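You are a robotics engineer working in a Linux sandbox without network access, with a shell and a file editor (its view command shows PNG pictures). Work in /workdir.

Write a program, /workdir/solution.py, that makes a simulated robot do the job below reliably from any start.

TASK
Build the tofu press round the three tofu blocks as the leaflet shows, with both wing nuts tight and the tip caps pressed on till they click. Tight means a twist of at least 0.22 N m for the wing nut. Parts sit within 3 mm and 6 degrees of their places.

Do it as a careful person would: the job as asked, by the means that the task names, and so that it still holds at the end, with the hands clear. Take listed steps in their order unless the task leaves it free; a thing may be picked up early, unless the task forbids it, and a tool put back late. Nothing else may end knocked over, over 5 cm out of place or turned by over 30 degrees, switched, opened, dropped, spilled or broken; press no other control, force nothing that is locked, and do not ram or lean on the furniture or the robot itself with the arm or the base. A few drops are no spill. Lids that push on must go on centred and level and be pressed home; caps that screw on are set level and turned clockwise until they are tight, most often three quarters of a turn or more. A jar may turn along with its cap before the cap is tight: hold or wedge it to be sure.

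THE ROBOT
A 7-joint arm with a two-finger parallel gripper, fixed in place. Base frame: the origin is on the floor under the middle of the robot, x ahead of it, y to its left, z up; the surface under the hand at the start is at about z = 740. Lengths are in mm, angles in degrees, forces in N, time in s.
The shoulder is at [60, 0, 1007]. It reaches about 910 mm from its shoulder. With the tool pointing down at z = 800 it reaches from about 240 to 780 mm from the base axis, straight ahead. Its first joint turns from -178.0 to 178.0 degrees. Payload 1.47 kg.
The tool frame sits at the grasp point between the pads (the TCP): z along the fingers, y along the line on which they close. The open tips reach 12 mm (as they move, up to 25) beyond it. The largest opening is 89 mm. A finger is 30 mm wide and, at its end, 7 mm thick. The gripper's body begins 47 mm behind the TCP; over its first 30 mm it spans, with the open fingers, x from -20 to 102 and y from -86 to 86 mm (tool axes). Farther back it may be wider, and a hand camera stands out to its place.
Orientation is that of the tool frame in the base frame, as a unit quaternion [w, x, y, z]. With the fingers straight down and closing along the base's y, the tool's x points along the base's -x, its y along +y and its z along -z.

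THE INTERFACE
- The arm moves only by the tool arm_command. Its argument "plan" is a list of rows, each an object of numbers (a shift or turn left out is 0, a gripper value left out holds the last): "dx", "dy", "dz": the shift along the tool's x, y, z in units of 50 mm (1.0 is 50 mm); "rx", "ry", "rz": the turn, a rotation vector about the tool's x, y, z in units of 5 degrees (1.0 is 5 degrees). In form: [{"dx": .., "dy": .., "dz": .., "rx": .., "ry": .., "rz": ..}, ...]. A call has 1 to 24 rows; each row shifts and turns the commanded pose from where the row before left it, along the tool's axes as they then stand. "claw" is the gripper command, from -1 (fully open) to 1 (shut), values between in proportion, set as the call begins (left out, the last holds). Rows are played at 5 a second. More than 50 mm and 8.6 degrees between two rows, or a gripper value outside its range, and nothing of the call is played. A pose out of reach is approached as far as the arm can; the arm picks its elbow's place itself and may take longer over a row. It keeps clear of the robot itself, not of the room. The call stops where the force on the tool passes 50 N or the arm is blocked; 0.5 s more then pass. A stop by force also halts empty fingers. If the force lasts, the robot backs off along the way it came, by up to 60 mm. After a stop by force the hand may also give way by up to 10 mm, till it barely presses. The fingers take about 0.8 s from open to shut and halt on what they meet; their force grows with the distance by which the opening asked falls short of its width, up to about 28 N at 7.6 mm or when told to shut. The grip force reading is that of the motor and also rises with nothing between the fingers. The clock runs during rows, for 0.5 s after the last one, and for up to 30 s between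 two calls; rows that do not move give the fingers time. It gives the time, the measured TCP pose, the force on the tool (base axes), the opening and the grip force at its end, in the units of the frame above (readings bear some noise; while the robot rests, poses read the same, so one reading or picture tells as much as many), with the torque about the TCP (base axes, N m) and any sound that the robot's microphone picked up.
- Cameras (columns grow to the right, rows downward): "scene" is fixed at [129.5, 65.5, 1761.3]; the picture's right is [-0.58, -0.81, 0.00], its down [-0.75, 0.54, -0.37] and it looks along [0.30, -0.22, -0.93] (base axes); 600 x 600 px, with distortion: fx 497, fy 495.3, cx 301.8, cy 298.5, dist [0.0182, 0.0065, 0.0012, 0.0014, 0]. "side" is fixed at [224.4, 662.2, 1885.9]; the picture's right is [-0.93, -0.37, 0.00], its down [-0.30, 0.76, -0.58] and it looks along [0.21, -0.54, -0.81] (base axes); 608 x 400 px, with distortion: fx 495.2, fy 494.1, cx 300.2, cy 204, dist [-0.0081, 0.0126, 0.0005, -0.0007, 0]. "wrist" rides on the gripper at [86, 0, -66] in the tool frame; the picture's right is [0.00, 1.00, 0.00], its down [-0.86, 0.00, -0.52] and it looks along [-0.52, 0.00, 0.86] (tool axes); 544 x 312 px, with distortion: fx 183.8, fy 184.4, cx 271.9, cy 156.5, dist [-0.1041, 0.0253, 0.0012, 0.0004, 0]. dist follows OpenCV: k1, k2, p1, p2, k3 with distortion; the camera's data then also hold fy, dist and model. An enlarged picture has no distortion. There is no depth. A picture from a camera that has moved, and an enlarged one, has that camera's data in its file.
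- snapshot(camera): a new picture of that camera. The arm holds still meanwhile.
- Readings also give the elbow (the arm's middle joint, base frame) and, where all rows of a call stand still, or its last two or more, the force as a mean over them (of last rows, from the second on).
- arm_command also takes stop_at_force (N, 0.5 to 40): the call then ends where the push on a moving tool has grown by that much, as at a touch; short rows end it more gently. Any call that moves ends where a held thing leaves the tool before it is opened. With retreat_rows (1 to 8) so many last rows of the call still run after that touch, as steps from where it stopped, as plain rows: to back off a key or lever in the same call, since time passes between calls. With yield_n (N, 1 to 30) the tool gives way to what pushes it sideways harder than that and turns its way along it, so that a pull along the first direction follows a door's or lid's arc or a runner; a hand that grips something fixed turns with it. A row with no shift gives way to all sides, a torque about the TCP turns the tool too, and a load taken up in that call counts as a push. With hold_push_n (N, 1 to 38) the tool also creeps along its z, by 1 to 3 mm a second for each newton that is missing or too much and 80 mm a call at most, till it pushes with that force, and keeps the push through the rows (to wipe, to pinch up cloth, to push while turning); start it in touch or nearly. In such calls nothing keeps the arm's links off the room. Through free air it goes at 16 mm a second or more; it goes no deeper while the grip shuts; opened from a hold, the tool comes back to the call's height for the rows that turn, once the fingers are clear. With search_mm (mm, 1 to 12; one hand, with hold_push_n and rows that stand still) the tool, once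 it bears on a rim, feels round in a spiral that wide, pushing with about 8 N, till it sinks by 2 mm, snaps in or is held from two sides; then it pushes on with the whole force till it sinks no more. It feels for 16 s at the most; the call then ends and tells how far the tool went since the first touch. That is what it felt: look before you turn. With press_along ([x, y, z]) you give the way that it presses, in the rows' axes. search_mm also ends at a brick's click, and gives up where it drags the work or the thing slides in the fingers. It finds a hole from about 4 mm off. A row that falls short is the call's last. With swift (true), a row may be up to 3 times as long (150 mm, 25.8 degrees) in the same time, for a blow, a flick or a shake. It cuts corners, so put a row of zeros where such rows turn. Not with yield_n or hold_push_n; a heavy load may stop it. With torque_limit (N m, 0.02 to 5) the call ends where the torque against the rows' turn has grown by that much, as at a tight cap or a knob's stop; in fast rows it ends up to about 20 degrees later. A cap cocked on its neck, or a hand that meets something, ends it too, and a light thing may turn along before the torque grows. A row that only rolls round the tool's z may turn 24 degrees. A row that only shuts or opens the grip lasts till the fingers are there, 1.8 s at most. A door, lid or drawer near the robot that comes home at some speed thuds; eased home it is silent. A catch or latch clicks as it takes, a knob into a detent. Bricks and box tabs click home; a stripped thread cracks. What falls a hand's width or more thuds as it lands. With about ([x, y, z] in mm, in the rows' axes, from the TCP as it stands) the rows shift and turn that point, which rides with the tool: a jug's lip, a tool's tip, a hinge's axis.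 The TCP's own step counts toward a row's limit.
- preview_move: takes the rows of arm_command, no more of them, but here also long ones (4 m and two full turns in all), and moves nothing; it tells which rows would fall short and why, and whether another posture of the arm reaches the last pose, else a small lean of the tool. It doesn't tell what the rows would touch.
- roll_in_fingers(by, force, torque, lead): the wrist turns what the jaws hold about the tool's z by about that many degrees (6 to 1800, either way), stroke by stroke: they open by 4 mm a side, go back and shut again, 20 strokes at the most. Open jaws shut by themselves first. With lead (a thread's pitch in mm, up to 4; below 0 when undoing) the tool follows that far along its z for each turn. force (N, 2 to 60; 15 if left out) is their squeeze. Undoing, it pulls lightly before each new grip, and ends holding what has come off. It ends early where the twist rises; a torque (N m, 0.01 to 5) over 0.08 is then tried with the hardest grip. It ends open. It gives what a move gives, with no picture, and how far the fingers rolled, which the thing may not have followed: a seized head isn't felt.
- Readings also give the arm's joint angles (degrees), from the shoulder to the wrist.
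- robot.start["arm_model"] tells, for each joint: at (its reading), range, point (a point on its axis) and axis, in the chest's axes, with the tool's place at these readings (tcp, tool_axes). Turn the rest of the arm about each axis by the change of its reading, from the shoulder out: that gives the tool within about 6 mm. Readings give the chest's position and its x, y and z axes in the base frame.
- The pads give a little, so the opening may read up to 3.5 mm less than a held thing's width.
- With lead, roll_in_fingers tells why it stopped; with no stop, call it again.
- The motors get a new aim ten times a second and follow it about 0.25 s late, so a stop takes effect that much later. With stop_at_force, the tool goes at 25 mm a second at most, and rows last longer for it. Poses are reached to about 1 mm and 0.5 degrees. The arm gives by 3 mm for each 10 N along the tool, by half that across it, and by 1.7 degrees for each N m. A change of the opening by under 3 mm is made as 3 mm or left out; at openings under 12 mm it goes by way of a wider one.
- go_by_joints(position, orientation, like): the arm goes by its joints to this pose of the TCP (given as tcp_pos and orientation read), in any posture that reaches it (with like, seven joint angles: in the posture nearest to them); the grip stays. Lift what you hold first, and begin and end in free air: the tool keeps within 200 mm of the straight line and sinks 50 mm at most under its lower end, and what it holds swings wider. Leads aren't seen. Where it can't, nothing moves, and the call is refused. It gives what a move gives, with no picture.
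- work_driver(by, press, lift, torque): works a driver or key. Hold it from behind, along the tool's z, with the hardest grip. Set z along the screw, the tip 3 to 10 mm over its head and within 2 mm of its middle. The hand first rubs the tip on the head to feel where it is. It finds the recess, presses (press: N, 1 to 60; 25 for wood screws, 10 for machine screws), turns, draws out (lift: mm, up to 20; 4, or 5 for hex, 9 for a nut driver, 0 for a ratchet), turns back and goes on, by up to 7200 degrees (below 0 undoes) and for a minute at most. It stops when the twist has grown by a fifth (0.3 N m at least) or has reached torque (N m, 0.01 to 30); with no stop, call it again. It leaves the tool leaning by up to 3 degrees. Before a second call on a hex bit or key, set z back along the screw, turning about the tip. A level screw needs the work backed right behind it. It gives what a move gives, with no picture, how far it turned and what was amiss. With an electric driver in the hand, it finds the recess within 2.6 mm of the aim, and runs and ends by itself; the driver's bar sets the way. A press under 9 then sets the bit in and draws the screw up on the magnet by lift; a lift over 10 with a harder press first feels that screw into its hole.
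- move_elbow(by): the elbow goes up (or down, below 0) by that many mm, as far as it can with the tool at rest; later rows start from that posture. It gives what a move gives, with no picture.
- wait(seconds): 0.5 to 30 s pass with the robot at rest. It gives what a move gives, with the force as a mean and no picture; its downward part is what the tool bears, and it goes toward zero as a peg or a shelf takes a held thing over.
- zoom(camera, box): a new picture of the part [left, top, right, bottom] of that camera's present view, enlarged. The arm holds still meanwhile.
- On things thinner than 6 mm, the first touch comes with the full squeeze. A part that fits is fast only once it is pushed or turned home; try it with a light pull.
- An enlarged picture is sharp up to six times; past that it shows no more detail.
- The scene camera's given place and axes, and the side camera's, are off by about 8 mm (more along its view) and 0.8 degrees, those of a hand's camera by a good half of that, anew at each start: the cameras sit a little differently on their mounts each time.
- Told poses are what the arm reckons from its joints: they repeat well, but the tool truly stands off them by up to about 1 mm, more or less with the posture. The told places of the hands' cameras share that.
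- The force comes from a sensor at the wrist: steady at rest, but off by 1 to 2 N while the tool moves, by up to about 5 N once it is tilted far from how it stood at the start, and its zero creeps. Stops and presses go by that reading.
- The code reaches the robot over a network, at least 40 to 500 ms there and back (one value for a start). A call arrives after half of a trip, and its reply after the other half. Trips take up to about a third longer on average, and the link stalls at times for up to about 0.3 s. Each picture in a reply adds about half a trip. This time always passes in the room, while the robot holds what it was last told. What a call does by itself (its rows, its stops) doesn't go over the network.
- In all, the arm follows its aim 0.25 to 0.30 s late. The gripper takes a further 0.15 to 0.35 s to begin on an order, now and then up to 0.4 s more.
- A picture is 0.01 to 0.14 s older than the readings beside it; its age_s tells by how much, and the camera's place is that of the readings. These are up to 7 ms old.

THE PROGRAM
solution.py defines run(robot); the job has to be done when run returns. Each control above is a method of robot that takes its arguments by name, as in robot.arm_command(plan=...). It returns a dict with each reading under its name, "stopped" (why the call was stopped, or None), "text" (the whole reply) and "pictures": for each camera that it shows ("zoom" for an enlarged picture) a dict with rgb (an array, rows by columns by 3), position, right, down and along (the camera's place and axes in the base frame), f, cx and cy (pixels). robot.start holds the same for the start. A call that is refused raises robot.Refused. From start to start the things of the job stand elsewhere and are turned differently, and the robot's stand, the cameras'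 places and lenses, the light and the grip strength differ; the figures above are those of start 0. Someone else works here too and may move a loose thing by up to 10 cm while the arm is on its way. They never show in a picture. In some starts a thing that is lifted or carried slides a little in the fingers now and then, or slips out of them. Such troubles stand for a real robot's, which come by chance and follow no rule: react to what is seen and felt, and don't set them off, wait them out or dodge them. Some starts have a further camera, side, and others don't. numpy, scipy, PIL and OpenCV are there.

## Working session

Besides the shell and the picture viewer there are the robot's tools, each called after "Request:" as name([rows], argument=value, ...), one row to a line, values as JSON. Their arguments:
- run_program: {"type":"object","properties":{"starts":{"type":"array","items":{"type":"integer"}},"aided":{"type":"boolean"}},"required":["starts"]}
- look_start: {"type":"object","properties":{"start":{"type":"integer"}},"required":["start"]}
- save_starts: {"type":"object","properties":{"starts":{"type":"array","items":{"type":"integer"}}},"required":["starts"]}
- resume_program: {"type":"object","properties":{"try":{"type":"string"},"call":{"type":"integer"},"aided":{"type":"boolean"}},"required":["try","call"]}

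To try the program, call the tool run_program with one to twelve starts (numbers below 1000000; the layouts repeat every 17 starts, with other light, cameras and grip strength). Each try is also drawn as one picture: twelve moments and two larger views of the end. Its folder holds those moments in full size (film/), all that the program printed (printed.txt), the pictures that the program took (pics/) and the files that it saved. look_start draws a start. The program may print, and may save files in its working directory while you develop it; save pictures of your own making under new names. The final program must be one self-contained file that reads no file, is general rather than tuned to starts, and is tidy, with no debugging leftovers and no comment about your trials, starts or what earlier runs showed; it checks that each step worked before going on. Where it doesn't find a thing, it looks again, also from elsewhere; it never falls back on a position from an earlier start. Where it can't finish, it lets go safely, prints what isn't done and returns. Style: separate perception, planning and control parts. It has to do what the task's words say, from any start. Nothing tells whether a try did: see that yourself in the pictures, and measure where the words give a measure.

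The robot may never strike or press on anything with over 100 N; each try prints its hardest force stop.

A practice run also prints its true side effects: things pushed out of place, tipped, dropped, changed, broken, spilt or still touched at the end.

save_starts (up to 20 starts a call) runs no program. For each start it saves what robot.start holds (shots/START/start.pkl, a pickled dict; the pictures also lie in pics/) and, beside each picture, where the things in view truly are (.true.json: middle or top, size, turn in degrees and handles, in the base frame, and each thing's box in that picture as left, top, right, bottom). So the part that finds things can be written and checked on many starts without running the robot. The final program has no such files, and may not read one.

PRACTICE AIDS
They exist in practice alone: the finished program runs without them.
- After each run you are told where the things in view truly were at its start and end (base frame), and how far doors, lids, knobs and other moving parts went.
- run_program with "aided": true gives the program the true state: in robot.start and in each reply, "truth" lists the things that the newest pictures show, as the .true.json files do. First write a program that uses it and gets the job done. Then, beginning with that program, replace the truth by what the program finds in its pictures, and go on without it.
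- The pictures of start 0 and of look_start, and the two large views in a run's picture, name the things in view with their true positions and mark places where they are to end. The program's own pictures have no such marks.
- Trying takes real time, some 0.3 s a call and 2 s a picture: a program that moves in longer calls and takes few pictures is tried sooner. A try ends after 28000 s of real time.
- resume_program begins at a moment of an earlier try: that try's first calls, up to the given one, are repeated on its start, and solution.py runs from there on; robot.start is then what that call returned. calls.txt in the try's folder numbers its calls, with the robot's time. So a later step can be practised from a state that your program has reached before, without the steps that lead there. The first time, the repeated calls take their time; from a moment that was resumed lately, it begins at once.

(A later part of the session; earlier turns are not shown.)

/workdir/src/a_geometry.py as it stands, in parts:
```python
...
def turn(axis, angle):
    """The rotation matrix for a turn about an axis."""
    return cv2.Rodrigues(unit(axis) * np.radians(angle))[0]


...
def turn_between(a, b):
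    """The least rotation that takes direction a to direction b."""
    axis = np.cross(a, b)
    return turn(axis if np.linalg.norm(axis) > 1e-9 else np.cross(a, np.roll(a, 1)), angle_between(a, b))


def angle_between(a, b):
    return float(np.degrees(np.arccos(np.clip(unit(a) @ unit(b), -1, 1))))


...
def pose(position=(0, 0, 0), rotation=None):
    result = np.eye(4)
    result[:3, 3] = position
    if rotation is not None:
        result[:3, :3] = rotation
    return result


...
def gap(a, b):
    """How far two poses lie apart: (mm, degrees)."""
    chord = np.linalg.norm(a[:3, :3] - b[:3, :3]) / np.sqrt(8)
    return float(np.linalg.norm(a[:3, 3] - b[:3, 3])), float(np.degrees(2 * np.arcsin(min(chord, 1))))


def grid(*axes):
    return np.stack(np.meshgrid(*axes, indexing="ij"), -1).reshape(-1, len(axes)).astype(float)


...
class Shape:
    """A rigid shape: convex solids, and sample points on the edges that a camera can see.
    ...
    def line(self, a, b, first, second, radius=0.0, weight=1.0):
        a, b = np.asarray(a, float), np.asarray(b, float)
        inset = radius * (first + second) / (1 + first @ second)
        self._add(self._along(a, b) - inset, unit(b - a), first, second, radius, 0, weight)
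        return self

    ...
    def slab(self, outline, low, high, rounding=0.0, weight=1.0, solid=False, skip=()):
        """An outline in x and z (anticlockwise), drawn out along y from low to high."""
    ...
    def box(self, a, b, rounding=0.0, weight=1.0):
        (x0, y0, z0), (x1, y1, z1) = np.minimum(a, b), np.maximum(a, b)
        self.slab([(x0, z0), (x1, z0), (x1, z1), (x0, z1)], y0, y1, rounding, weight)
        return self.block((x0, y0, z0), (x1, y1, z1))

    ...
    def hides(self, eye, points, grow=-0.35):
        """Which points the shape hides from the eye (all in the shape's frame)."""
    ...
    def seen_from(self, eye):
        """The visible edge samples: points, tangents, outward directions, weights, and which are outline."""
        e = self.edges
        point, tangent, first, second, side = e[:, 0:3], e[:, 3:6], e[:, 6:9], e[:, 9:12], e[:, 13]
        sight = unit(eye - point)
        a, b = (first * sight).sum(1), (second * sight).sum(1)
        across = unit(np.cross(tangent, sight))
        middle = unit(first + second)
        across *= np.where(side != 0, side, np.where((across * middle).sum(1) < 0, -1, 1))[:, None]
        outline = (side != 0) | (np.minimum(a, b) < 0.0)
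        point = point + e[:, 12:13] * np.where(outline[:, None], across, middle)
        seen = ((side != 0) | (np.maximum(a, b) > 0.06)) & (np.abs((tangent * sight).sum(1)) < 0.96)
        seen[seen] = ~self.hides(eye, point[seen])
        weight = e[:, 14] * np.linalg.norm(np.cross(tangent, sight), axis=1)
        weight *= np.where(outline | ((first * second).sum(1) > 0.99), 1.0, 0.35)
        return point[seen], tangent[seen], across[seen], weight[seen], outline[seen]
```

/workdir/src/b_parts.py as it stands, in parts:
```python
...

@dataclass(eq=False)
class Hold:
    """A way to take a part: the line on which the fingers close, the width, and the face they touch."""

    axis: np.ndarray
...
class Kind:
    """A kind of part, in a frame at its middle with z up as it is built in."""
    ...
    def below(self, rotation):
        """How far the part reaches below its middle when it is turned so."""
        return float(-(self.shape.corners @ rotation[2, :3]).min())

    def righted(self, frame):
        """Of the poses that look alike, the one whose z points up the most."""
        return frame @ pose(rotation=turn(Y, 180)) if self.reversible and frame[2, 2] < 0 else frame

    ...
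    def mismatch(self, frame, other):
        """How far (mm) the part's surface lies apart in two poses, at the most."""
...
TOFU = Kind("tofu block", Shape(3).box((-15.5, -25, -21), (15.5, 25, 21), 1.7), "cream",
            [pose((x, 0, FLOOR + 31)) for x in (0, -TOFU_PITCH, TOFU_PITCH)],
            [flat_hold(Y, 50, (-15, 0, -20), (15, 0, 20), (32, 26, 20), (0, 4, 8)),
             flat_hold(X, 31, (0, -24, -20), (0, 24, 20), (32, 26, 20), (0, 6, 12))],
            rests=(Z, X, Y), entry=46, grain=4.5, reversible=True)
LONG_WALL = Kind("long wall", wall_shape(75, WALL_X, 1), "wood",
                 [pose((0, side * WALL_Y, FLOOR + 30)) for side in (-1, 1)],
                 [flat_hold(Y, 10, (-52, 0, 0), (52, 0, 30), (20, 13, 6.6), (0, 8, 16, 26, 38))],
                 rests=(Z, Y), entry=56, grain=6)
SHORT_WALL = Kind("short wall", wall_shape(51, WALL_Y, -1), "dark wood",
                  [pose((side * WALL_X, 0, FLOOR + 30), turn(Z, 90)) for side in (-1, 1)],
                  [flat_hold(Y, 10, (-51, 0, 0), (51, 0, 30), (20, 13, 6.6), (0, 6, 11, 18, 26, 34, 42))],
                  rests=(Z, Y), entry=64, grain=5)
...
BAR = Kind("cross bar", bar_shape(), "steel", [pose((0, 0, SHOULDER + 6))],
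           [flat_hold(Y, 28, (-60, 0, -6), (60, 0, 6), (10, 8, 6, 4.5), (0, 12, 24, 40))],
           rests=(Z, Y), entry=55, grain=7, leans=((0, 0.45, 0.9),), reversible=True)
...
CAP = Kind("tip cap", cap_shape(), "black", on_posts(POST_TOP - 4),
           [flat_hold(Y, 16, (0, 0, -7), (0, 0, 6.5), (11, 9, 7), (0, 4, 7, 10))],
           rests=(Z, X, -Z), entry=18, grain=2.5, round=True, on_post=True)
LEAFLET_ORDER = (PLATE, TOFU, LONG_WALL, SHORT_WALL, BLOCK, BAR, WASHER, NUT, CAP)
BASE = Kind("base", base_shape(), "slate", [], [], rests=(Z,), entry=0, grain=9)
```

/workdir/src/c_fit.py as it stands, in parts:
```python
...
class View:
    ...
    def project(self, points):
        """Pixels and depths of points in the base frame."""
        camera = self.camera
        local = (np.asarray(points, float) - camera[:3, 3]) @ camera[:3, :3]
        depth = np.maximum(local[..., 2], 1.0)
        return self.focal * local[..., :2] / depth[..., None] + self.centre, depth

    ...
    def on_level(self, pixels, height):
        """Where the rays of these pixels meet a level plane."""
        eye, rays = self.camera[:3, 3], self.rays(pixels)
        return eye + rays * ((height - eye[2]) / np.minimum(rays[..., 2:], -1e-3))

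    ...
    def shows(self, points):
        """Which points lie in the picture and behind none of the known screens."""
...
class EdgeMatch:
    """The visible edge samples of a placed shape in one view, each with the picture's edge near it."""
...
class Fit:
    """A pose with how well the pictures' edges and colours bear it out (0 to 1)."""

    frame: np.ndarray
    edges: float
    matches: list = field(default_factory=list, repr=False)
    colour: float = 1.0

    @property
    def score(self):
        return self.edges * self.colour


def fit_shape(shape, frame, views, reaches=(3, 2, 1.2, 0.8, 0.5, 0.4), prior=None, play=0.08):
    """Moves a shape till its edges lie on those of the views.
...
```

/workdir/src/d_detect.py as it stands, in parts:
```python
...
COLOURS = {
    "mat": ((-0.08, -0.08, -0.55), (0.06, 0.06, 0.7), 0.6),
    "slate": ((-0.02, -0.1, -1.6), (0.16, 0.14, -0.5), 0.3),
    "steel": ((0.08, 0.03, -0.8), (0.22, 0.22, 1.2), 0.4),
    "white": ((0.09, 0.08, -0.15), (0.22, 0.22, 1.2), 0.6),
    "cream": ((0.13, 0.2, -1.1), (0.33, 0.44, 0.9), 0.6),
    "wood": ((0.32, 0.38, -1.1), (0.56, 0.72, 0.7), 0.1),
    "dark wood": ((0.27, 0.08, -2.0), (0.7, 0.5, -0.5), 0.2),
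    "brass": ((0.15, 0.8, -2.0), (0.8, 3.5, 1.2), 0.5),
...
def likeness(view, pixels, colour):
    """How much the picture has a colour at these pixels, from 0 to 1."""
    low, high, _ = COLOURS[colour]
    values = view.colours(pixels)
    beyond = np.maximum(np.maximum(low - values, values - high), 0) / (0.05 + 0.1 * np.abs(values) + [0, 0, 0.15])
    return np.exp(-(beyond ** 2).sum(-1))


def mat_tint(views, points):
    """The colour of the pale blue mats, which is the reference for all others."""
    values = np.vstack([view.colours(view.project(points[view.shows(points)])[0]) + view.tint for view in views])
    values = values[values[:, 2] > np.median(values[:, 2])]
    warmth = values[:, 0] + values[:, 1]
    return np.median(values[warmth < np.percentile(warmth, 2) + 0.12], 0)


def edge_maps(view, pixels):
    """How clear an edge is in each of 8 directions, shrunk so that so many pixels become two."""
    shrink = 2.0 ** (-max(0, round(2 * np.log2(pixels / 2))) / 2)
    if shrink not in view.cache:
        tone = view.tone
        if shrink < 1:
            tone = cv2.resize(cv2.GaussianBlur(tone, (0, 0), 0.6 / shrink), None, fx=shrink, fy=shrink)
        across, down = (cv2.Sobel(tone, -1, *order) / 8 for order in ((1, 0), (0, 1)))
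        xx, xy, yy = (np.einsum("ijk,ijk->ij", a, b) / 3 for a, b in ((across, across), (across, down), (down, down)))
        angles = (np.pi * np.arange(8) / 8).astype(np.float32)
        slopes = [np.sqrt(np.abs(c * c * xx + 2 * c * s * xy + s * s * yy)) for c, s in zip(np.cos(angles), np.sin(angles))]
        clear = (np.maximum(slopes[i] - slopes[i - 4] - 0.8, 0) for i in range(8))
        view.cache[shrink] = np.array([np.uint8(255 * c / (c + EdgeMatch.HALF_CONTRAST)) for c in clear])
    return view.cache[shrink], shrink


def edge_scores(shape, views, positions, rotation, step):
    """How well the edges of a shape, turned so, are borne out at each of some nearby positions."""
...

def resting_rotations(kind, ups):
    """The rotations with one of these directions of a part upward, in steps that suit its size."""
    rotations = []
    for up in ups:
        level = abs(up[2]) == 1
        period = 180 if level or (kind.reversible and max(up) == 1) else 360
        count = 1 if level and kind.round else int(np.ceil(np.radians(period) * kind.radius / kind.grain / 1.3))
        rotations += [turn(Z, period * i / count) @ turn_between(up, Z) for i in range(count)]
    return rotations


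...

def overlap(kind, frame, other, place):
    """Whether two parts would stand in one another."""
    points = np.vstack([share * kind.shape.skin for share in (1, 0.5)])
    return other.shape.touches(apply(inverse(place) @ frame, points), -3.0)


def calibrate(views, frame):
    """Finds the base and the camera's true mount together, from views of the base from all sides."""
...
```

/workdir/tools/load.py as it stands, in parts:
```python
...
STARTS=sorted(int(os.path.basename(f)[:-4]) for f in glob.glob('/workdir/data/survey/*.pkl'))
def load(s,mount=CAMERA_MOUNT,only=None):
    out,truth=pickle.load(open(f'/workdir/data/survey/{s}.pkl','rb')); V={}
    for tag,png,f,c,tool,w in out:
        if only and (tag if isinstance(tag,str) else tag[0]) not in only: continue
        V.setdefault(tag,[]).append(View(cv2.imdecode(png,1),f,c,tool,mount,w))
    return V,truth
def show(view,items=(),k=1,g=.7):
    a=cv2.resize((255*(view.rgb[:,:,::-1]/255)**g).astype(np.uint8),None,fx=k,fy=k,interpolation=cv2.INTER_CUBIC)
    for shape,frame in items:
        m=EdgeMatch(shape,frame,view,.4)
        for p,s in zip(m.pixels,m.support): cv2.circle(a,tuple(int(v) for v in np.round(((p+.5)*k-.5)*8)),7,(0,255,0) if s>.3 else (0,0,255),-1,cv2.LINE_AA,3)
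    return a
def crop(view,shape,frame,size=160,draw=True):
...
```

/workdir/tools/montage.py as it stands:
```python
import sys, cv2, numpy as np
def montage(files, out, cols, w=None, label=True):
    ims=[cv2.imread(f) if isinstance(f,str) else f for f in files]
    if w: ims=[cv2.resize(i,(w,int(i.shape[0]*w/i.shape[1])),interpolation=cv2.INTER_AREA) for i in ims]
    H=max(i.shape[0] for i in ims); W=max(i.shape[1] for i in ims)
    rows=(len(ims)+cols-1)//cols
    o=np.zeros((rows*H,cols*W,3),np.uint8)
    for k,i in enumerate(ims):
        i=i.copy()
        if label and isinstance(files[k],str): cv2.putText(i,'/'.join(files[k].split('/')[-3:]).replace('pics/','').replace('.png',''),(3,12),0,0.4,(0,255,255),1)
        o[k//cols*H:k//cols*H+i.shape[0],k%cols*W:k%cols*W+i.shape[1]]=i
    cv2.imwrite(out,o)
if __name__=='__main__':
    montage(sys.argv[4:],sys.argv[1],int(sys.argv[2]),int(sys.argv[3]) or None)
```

View /tmp/m.png

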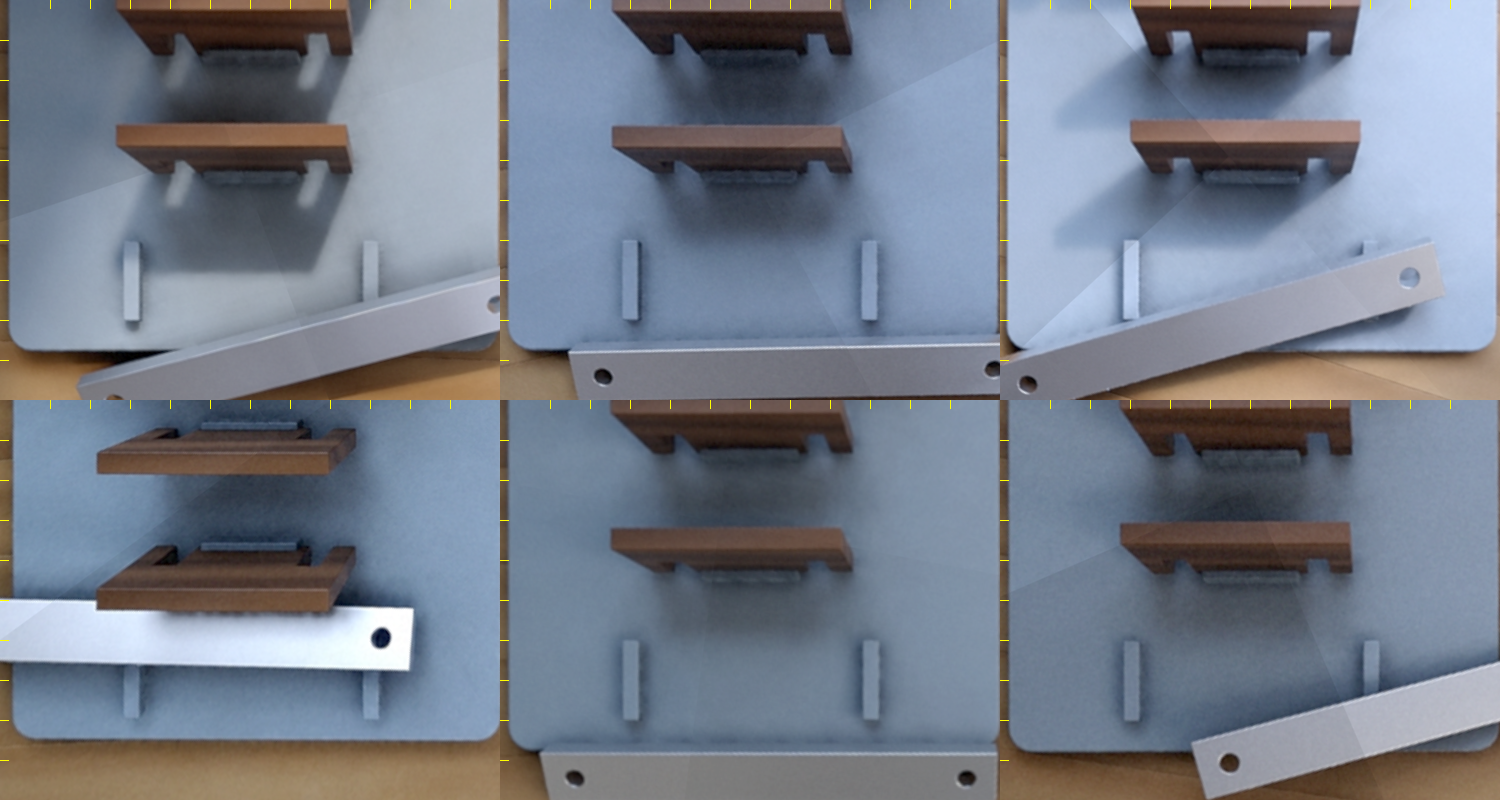

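```bash
cd /workdir && python3 - <<'E'
s=open('src/b_parts.py').read()
s=s.replace('''

@dataclass(eq=False)
class Hold:''','''

def leaflet_shape():
    """The leaflet's board in the plane of x and y, with the prop behind it."""
    return Shape(12).slab([(-150, 0), (-25, -216), (150, 0)], -211, 211, solid=True, skip=[0, 1]).line(
        (-150, -211, 0), (-150, 211, 0), Z, -X).line((150, -211, 0), (150, 211, 0), Z, X)


def rack_shape():
    """The ribs that carry the bar (at -x) and the walls on one of the mats, in that mat's frame."""
    shape = Shape(5).box((-140, -64, 5), (-100, -56, 13)).box((-140, 56, 5), (-100, 64, 13))
    for x, side in itertools.product((-60, 0, 60, 120), (-1, 1)):
        shape.box((x + side * 6, -24, 5), (x + side * 10, 24, 13))
    return shape


@dataclass(eq=False)
class Hold:''')
s+='''MAT = Kind("mat", Shape(10).box((-158, -123.5, -5), (158, 123.5, 5), 0.5), "mat", [], [], rests=(Z,), entry=0, grain=12)
LEAFLET = Kind("leaflet", leaflet_shape(), "paper", [], [], rests=((0.866, 0, 0.5),), entry=0, grain=18)
'''
open('src/b_parts.py','w').write(s)
s=open('src/d_detect.py').read()
a=s.index('def resting_rotations'); b=s.index('def overlap')
s=s[:a]+'''def resting_rotations(kind, up):
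    """The rotations that have a direction of the part upward, in steps that suit its size."""
    level = abs(up[2]) == 1
    period = 180 if level or (kind.reversible and max(up) == 1) else 360
    count = 1 if level and kind.round else int(np.ceil(np.radians(period) * kind.radius / kind.grain / 1.3))
    return [turn(Z, period * i / count) @ turn_between(up, Z) for i in range(count)]


def has_colour(kind, views, positions, rotation):
    """At which positions the views agree that something has the part's colour."""
    core = 0.8 * (kind.shape.corners @ rotation[:2].T).max(0).min()
    ring = np.array([core * turn(Z, a)[:, 0] for a in range(0, 360, 45)] + [0 * Z])
    shown = np.array([view.shows(positions) for view in views])
    agreeing = np.zeros(len(positions))
    for view, seen in zip(views, shown):
        agreeing[seen] += likeness(view, view.project(positions[seen, None] + ring)[0], kind.colour).mean(1) > 0.25
    return (agreeing >= min(2, len(views))) & (agreeing >= 0.6 * shown.sum(0))


def judged(kind, frame, views, reaches, prior=None, play=0.1):
    """The fit of a part that starts at a pose, with its colour and the gaps in its outline taken into account."""
    fit = fit_shape(kind.shape, frame, views, reaches, prior, play)
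    colours, closed = [], []
    for view, match in zip(views, fit.matches):
        step = (match.normals * np.maximum(1.6 / match.scale, 2.2)[:, None])[match.outline]
        inside, outside = (likeness(view, match.pixels[match.outline] + side * step, kind.colour) for side in (-1, 1))
        colours += list((0.25 + 0.75 * inside) * (1 - COLOURS[kind.colour][2] * outside))
        closed += list(np.minimum(match.support[match.outline] / 0.2, 1))
    fit.frame, fit.looks = kind.righted(fit.frame), float(np.sqrt(np.mean(colours or 0)) * np.mean(closed or 0))
    return fit


def guesses(kind, views, spots, ups):
    """Rough poses of a part that rests on one of the spots, the likeliest first."""
    found = []
    for up in ups:
        rotations = resting_rotations(kind, up)
        positions = spots + kind.below(rotations[0]) * Z
        positions = positions[has_colour(kind, views, positions, rotations[0])]
        cells = np.unique(np.floor(positions[:, :2] / 130), axis=0, return_inverse=True)[1].ravel()
        for near in (positions[cells == cell] for cell in np.unique(cells)):
            seeing = sorted(views, key=lambda view: -round(view.shows(near).mean(), 1))
            seeing = seeing[:2] + [view for view in seeing[2:4] if view.shows(near).mean() > 0.8]
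            for rotation in rotations:
                scores = edge_scores(kind.shape, seeing, near, rotation, kind.grain)
                for _ in range(3):
                    best = scores.argmax()
                    found.append((scores[best], pose(near[best], rotation)))
                    scores[np.linalg.norm(near - near[best], axis=1) < 3 * kind.grain] = 0
    return [frame for score, frame in sorted(found, key=lambda item: -item[0]) if score > 0.1]


def find(kind, views, spots, count=1, ups=None, play=0.15):
    """The best fits of a part that rests on one of the spots, each at another place, the best first."""
    groups = []
    for frame in guesses(kind, views, spots, ups or kind.rests + kind.leans)[:600]:
        group = next((g for g in groups if np.linalg.norm(g[0][:3, 3] - frame[:3, 3]) < 5 * kind.grain), None)
        if group is None and len(groups) < count + 3:
            groups.append([frame])
        elif group and len(group) < 7 and all(kind.mismatch(frame, other) > 1.6 * kind.grain for other in group):
            group.append(frame)

    def merit(fit):
        sunk = spots[:, 2].min() + kind.below(fit.frame) - fit.frame[2, 3]
        return fit.score * (sunk < 3 + 10 * play)

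    fits = []
    for group in groups:
        rough = max((judged(kind, frame, views, kind.grain * np.array([0.8, 0.5, 0.3, 0.2]), play=play)
                     for frame in group), key=merit)
        fits.append(judged(kind, rough.frame, views, (2, 1.5, 1, 0.6, 0.4), play=play))
    fits = sorted(filter(merit, fits), key=merit, reverse=True)
    return [fit for i, fit in enumerate(fits) if not any(overlap(kind, fit.frame, kind, other.frame) for other in fits[:i])]


'''+s[b:]
s=s.replace('''    "slate":''','''    "paper": ((0.07, 0.07, -0.8), (0.27, 0.27, 1.2), 0.2),
    "slate":''')
s=s.replace('''        view.cache[shrink] = np.array([np.uint8(255 * c / (c + EdgeMatch.HALF_CONTRAST)) for c in clear])
''','''        maps = view.cache[shrink] = np.array([np.uint8(255 * c / (c + EdgeMatch.HALF_CONTRAST)) for c in clear])
        maps[:, [0, -1]] = maps[:, :, [0, -1]] = 0
''')
open('src/d_detect.py','w').write(s)
s=open('src/c_fit.py').read()
s=s.replace("    colour: float = 1.0","    looks: float = 1.0").replace("self.edges * self.colour","self.edges * self.looks").replace("the pictures' edges and colours bear it out","the pictures' edges and its looks bear it out")
open('src/c_fit.py','w').write(s)
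E
cat > tools/det0.py <<'E'
from load import *
from d_detect import *
R=pickle.load(open('../data/ref.pkl','rb'))
def spots(step,z=(740,),rmax=950):
    P=grid(np.arange(-900,1000,step),np.arange(-950,950,step),z); r=np.hypot(P[:,0]-60,P[:,1]); return P[(r>200)&(r<rmax)]
def one(s):
    V,truth=load(s,only=['over']); vs=V['over']; B=R[s]['base']; txt=f'{s} '
    for v in vs:
        v.tint=mat_tint([v],spots(10)); t0=time.process_time()
        fits=find(BASE,[v],spots(BASE.grain),play=3); txt+=f"{[round(f.score*100) for f in fits]} e{BASE.mismatch(fits[0].frame,B):.0f} ({time.process_time()-t0:.0f}) " if fits else 'none '
    tint=mat_tint(vs,spots(10)); txt+=str(np.abs([v.tint-tint for v in vs]).max(0))
    for v in vs: v.mount=R[s]['mount']; v.tint=tint
    t0=time.process_time(); mats=find(MAT,vs,spots(MAT.grain,[B[2,3]]),2); txt+=f" mats {[(round(f.score*100),round(f.frame[2,3]-745,1).item()) for f in mats]} ({time.process_time()-t0:.0f})"
    t0=time.process_time(); L=find(LEAFLET,vs[1:2],spots(LEAFLET.grain,[B[2,3]],1100),play=2); txt+=f" leaf {[round(f.score*100) for f in L]} ({time.process_time()-t0:.0f})"
    L=judged(LEAFLET,L[0].frame,vs,(6,4,2,1)); txt+=f' {L.score:.2f} {L.frame[2,3]:.0f} {angle_between(L.frame[:3,0],Z):.0f}'
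    return txt,show(vs[1],[(MAT.shape,f.frame) for f in mats[:2]]+[(LEAFLET.shape,L.frame)]),(s,[f.frame for f in mats[:2]],L.frame,tint)
if __name__=='__main__':
    import multiprocessing as mp
    I=[]
    for txt,im,(s,m,l,t) in mp.Pool(2).imap(one,STARTS): print(txt); I.append(im); R[s].update(mats=m,leaflet=l,tint=t)
    montage(I,'/tmp/m.png',3,600); pickle.dump(R,open('../data/ref.pkl','wb'))
E
cd tools && time python3 det0.py
```

```text
17 [38, 10] e12 (6) [49, 13, 6] e9 (4) [42] e5 (5) [0.01 0.01 0.03] mats [(62, 5.2), (54, 3.6)] (1) leaf [80, 18] (1) 0.80 875 31
18 [43, 10] e11 (6) [45, 13] e16 (4) [45, 9] e12 (5) [0.   0.   0.03] mats [(50, 5.7), (49, 7.4), (14, -0.2)] (2) leaf [81, 43] (1) 0.82 875 30
19 [49, 17] e5 (5) [52, 10] e7 (2) [53, 13] e5 (4) [0.01 0.   0.11] mats [(66, 5.1), (57, 5.5)] (1) leaf [81] (1) 0.83 876 30
20 [41, 12] e8 (6) [41, 14] e14 (4) [46, 11] e11 (6) [0.   0.   0.05] mats [(59, 5.6), (57, 6.0)] (2) leaf [82] (1) 0.83 874 30
21 [45, 11] e15 (7) [50, 16] e13 (3) [47, 11] e11 (7) [0.02 0.01 0.1 ] mats [(54, 7.6), (35, 3.8), (12, 9.0)] (2) leaf [79, 32] (1) 0.80 875 30
22 [40, 13] e14 (5) [48, 12] e11 (3) [47, 11, 11] e16 (5) [0.01 0.01 0.24] mats [(60, 6.5), (47, 7.5), (14, 19.2)] (1) leaf [77] (1) 0.79 877 31
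23 [45, 10, 9, 8] e10 (8) [53, 13, 8] e10 (5) [45, 11, 7, 4] e9 (6) [0.   0.   0.09] mats [(60, 6.2), (59, 6.1)] (2) leaf [80] (1) 0.83 875 31
24 [43, 14] e10 (6) [53, 13] e7 (3) [49, 13] e5 (6) [0.   0.   0.03] mats [(64, 5.3), (54, 5.7), (12, 7.5)] (2) leaf [79] (1) 0.77 874 30
25 [46, 7, 6] e13 (7) [49, 8] e12 (4) [49, 11] e11 (6) [0.   0.   0.09] mats [(61, 5.3), (47, 5.7), (12, 2.7)] (2) leaf [79] (1) 0.78 874 30
26 [40, 11] e5 (6) [52, 10, 6] e12 (4) [55, 12] e11 (6) [0.01 0.01 0.01] mats [(68, 6.1), (60, 4.5)] (1) leaf [81] (1) 0.79 873 29
28 [40, 13] e20 (6) [53, 17, 9] e18 (4) [51, 11] e15 (6) [0.   0.   0.03] mats [(64, 5.3), (61, 5.7)] (2) leaf [82] (1) 0.80 875 30
29 [36, 11] e11 (7) [49, 11] e6 (4) [42, 10, 8, 6] e12 (4) [0.   0.01 0.04] mats [(70, 6.3), (61, 5.5)] (1) leaf [79] (1) 0.80 875 30
30 [43, 11, 8] e11 (6) [47, 9] e11 (3) [42, 8, 7] e11 (5) [0.02 0.02 0.11] mats [(55, 6.2), (43, 1.5)] (2) leaf [79, 46] (1) 0.81 875 31
31 [49] e18 (6) [53, 12] e15 (3) [50, 12] e20 (5) [0.01 0.01 0.19] mats [(73, 7.6), (59, 6.6)] (2) leaf [80, 35] (1) 0.82 877 31
32 [40, 11] e11 (6) [55, 11] e8 (3) [36, 12] e13 (4) [0.01 0.01 0.02] mats [(63, 5.6), (32, 4.7)] (1) leaf [84] (1) 0.86 876 30
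real	2m25.453s
user	4m32.390s
sys	0m0.442s
```

```bash
cd /workdir && sed -i 's/box((-158, -123.5, -5), (158, 123.5, 5), 0.5)/box((-160, -125, -5), (160, 125, 5), 0.5)/' src/b_parts.py
cat > tools/det.py <<'E'
from load import *
from d_detect import *
K={k.name:k for k in LEAFLET_ORDER}
R=pickle.load(open('../data/ref.pkl','rb'))
def one(s):
    V,truth=load(s,R[s]['mount'],['over','walls','near','far']); B=R[s]['base']; out=[]; ims=[]
    for vs in V.values():
        for v in vs: v.tint=R[s]['tint']; v.screens+=[(LEAFLET.shape,R[s]['leaflet'])]
    for k in LEAFLET_ORDER:
        if NAMES and k.name[:2] not in NAMES: continue
        ref=[f for n,f,e,c in R[s]['parts'] if n==k.name]; vs=V['walls'] if k in(LONG_WALL,SHORT_WALL,BAR) else V['far'] if k is TOFU else V['near']
        c=np.mean([v.on_level(np.array(v.rgb.shape[1::-1])/2,750) for v in vs],0); a=np.arange(-240,240,k.grain)
        if OVER: vs=V['over']
        spots=grid(a,a,(0,10,18) if k is BAR else (0,10))+[c[0],c[1],B[2,3]]; t0=time.process_time()
        fits=find(k,vs,spots,len(k.places)); t=time.process_time()-t0; n=len(k.places)
        txt=''
        for i,f in enumerate(fits[:n+1]):
            e=min(k.mismatch(f.frame,r) for r in ref); d=min(gap(f.frame,r)[0] for r in ref)
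            txt+=('|' if i==n else ' ')+f'{f.score*100:.0f}'
            if i<n and e>3 and not(k is CAP and d>15): txt+=f'!{e:.0f}'; ims+=[crop(v,k.shape,f.frame) for v in (vs*2)[:3]]
            elif i==n and f.score>.3: ims+=[crop(v,k.shape,f.frame) for v in (vs*2)[:3]]
        if len(fits)<n: txt+=' MISS'
        out.append(f'{k.name[:2]}{txt} ({t:.0f})')
    return f'{s} '+'  '.join(out),ims
OVER='over' in sys.argv; NAMES=[a for a in sys.argv[1:] if a!='over']
if __name__=='__main__':
    import multiprocessing as mp
    I=[]
    for txt,ims in mp.Pool(2).imap(one,STARTS): print(txt); I+=ims
    if I: montage(I[:72],'/tmp/m.png',9)
E
cd tools && time python3 det.py
```

```text
17 dr 71 (1)  to 73 68 65|48 (2)  lo 24!23 16!259 (3)  sh 57 57|12 (2)  pr 56|10 (1)  cr 63!92|21 (3)  ny 64 63|21 (1)  wi 60 59|25 (2)  ti 65 63|17 (1)
18 dr 79 (1)  to 68 66 63|43 (2)  lo 58 55|20 (4)  sh 57 55|13 (4)  pr 54|19 (2)  cr 63 (3)  ny 71 68|28 (2)  wi 64 64|12 (3)  ti 56 48|11 (2)
19 dr 79 (1)  to 71 71 57|55 (2)  lo 23!222 12!312 (3)  sh 62 62|17 (3)  pr 55|19 (1)  cr 69!7|20 (3)  ny 75 70|27 (1)  wi 66 62|22 (2)  ti 69 67|28 (1)
20 dr 72 (1)  to 67 64!166 63|61 (1)  lo 27!13 19!225|18 (3)  sh 60 59|14 (3)  pr 53|19 (2)  cr 68!3|21 (3)  ny 75 67|30 (2)  wi 66 65|15 (4)  ti 61 53|28 (2)
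21 dr 72 (1)  to 69 63 62!251|59 (2)  lo 61 56|13 (3)  sh 56 54|15 (2)  pr 54|20 (2)  cr 60|11 (2)  ny 72 68|26 (2)  wi 62 61|22 (3)  ti 65 53|27 (2)
22 dr 69 (1)  to 64 61 59|47 (2)  lo 38!8 11!232|6 (4)  sh 55 54|14 (3)  pr 54|13 (2)  cr 65!14|10 (2)  ny 69 63|35 (2)  wi 61 58|14 (3)  ti 61 49|33 (2)
23 dr 70 (1)  to 77 76 64|38 (2)  lo 59 13!18|11 (3)  sh 54 53|7 (3)  pr 53|16 (2)  cr 70|6 (2)  ny 66 65|18 (2)  wi 59 59 (3)  ti 65 62|28 (2)
24 dr 71 (1)  to 74 69 68|30 (2)  lo 17!17 14!231 (4)  sh 65 62|8 (3)  pr 60|22 (2)  cr 69|21 (3)  ny 74 68|19 (2)  wi 68 59|14 (4)  ti 52 50|31 (2)
25 dr 67 (1)  to 72 60 51|45 (1)  lo 61 20!14|16 (4)  sh 54 52|27 (2)  pr 50|11 (2)  cr 42|9 (3)  ny 66 65|28 (2)  wi 65 59|17 (3)  ti 65 61|23 (2)
26 dr 70 (1)  to 78 74 66|33 (1)  lo 57 21!331|17 (3)  sh 59 59|18 (2)  pr 54|13 (2)  cr 73|15 (2)  ny 76 68|26 (2)  wi 72 66|12 (3)  ti 63!35 62|26 (2)
28 dr 81 (1)  to 81 77 71|42 (2)  lo 60 57|26 (3)  sh 57 48|29 (3)  pr 57|9 (2)  cr 59 (2)  ny 71 69|21 (2)  wi 67 66|15 (3)  ti 64 60|25 (2)
29 dr 71 (1)  to 66 65 55|48 (2)  lo 56 55|15 (4)  sh 56 53|9 (3)  pr 57|10 (2)  cr 68 (3)  ny 67 64|16 (2)  wi 65 47|13 (3)  ti 64 56|20 (2)
30 dr 75 (1)  to 61 49!208 44!6|40 (2)  lo 57 56|24 (4)  sh 56 50|18 (3)  pr 52|15 (2)  cr 44!13|12 (3)  ny 71 62|20 (3)  wi 60 51|13 (4)  ti 64 64|31 (2)
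31 dr 82 (1)  to 82!5 74 65|49 (2)  lo 61 17!225|16 (4)  sh 64 61|10 (2)  pr 55!4|12 (2)  cr 69 (3)  ny 72 69|23 (3)  wi 66 43!4|19 (5)  ti 72 71|36 (2)
32 dr 84 (1)  to 81 79 58!7|48 (2)  lo 30!11 21!238|5 (3)  sh 61 55|9 (2)  pr 60|15 (2)  cr 75|9 (3)  ny 80 67|22 (2)  wi 68 44|11 (4)  ti 70 61|27 (2)
real	2m40.772s
user	5m9.850s
sys	0m3.994s
```

View /tmp/m.png

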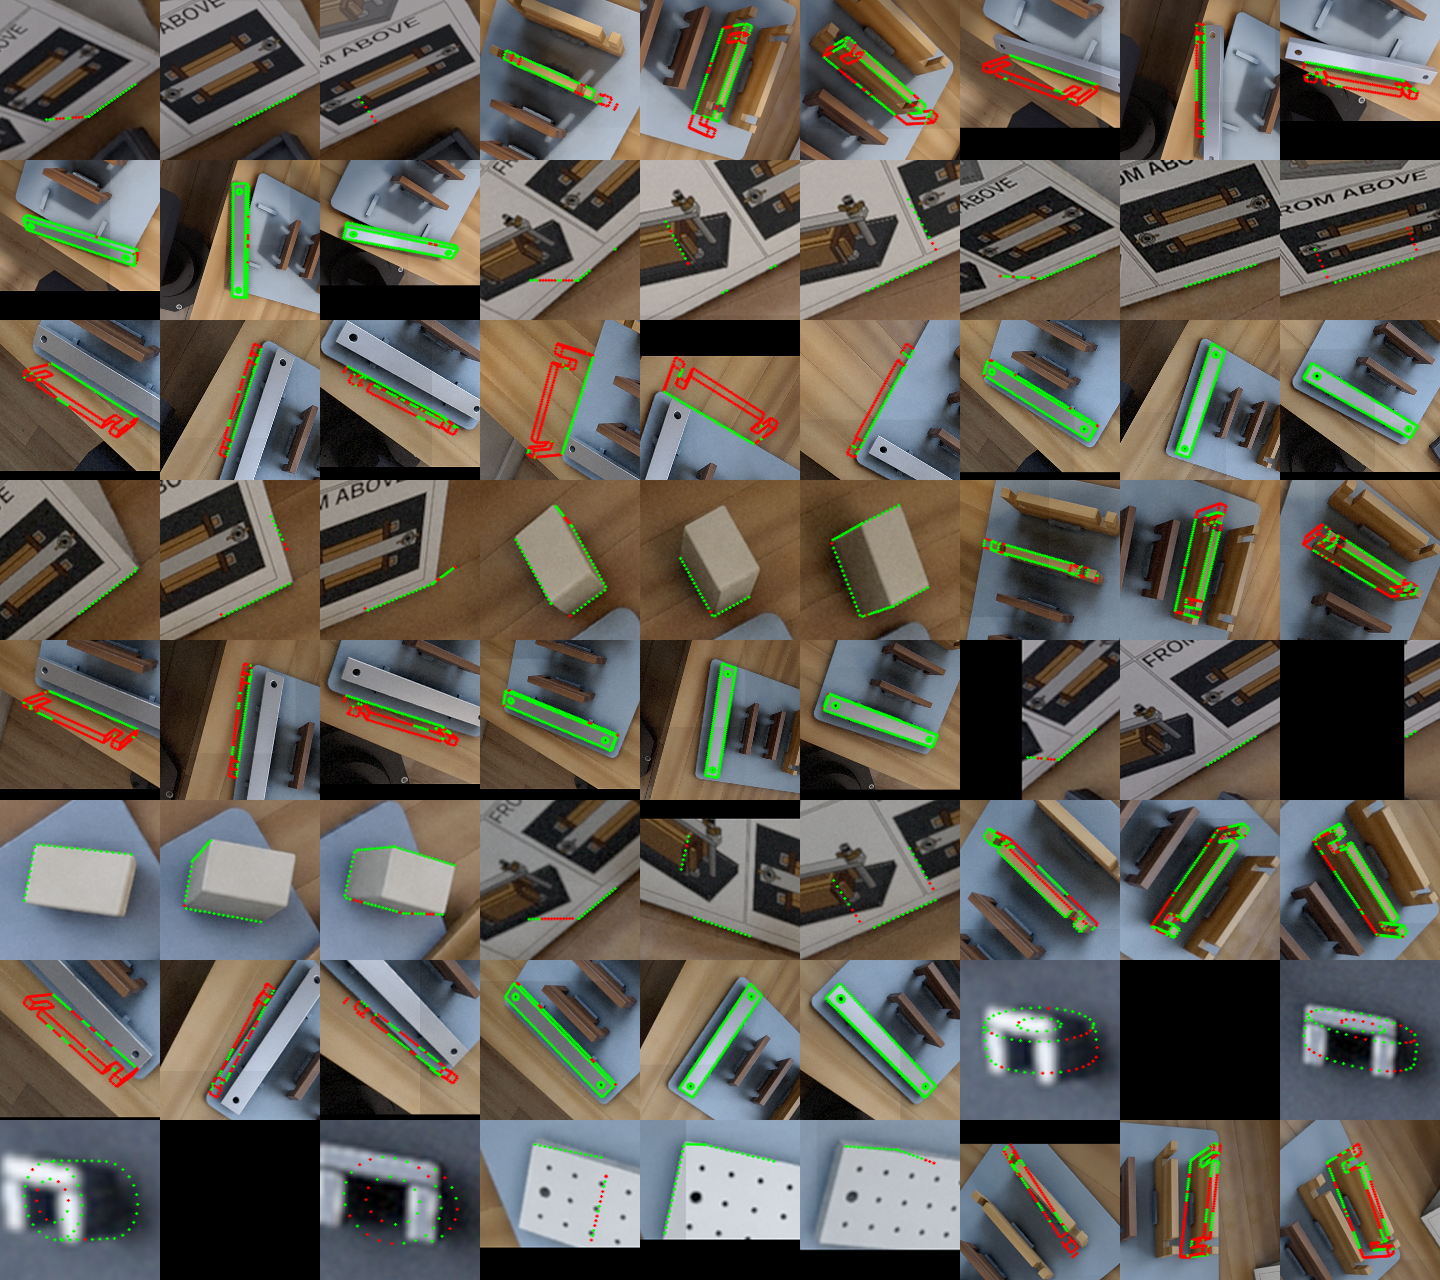

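```bash
cd /workdir && python3 - <<'E'
s=open('src/a_geometry.py').read()
s=s.replace('''        seen[seen] = ~self.hides(eye, point[seen])
''','''        sharp = np.where(side[:, None] != 0, point, e[:, 0:3] + 1.4 * e[:, 12:13] * middle)
        seen[seen] = ~self.hides(eye, sharp[seen])
''')
open('src/a_geometry.py','w').write(s)
s=open('src/d_detect.py').read()
s=s.replace('"wood": ((0.32, 0.38, -1.1), (0.56, 0.72, 0.7), 0.1)','"wood": ((0.32, 0.38, -1.7), (0.75, 1.0, 0.7), 0.1)')
s=s.replace('"dark wood": ((0.27, 0.08, -2.0), (0.7, 0.5, -0.5), 0.2)','"dark wood": ((0.27, 0.08, -2.3), (0.85, 0.65, -0.5), 0.2)')
s=s.replace('''    fit.frame, fit.looks = kind.righted(fit.frame), float(np.sqrt(np.mean(colours or 0)) * np.mean(closed or 0))
''','''    shown = min(1.0, np.mean(sorted(match.share for match in fit.matches)[-2:]) / 0.7)
    fit.frame, fit.looks = kind.righted(fit.frame), float(shown * np.sqrt(np.mean(colours or 0)) * np.mean(closed or 0))
''')
open('src/d_detect.py','w').write(s)
E
cd tools && time python3 det.py to lo sh cr ti ny
```

```text
17 to 73 68 65|26 (2)  lo 61 58|16 (4)  sh 59 59|18 (3)  cr 63!92|21 (3)  ny 64 63|21 (1)  ti 65 63|17 (1)
18 to 69 68 65|24 (2)  lo 60 58|18 (4)  sh 57 55|31 (4)  cr 63 (3)  ny 71 68|28 (2)  ti 56 48|11 (2)
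19 to 72 71 65|26 (2)  lo 68 24!221|22 (3)  sh 63 63|21 (3)  cr 69!7|20 (3)  ny 75 70|27 (1)  ti 69 67|28 (1)
20 to 73 66 66|26 (2)  lo 63 57|20 (4)  sh 60 60|19 (3)  cr 68!3|21 (3)  ny 75 67|30 (2)  ti 61 53|28 (2)
21 to 67 65 64|29 (2)  lo 64 59|13 (4)  sh 56 54|31 (3)  cr 60|11 (3)  ny 72 68|26 (3)  ti 65 53|27 (2)
22 to 64 63 60|32 (2)  lo 58 16!14|13 (4)  sh 55 55|16 (3)  cr 65!14|10 (2)  ny 69 63|35 (2)  ti 61 49|33 (2)
23 to 73 71 67|29 (2)  lo 60 59|11 (4)  sh 54 53|28 (3)  cr 70|6 (3)  ny 66 65|18 (3)  ti 65 62|28 (2)
24 to 74 72 70|27 (2)  lo 65 61|19 (4)  sh 65 63|14 (4)  cr 69|21 (4)  ny 74 68|19 (2)  ti 52 50|31 (2)
25 to 68 63 58|29 (2)  lo 63 62|16 (4)  sh 54 53|32 (3)  cr 42|9 (4)  ny 66 65|28 (2)  ti 65 61|23 (2)
26 to 77 74 67|18 (2)  lo 61 57|21 (4)  sh 60 59|21 (3)  cr 73|15 (3)  ny 76 68|26 (2)  ti 63!35 62|26 (2)
28 to 80!3 75 70|26 (2)  lo 64 61|27 (4)  sh 57 49|32 (4)  cr 59 (2)  ny 71 69|21 (2)  ti 64 60|25 (2)
29 to 68 58 57|23 (2)  lo 57 57|15 (4)  sh 56 53|25 (4)  cr 68 (3)  ny 67 64|16 (2)  ti 64 56|20 (2)
30 to 64 63 36!49|28 (2)  lo 58 58|24 (4)  sh 56 50|22 (4)  cr 44!13|12 (3)  ny 71 62|20 (3)  ti 64 64|31 (2)
31 to 80!5 74!3 66|21 (2)  lo 66 57|18 (4)  sh 64 62|14 (4)  cr 69 (3)  ny 72 69|23 (3)  ti 72 71|36 (2)
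32 to 78 77 72|26 (2)  lo 64 61|22 (4)  sh 62 56|13 (3)  cr 75|9 (3)  ny 80 67|22 (2)  ti 70 61|27 (2)
real	2m10.627s
user	4m8.250s
sys	0m3.374s
```

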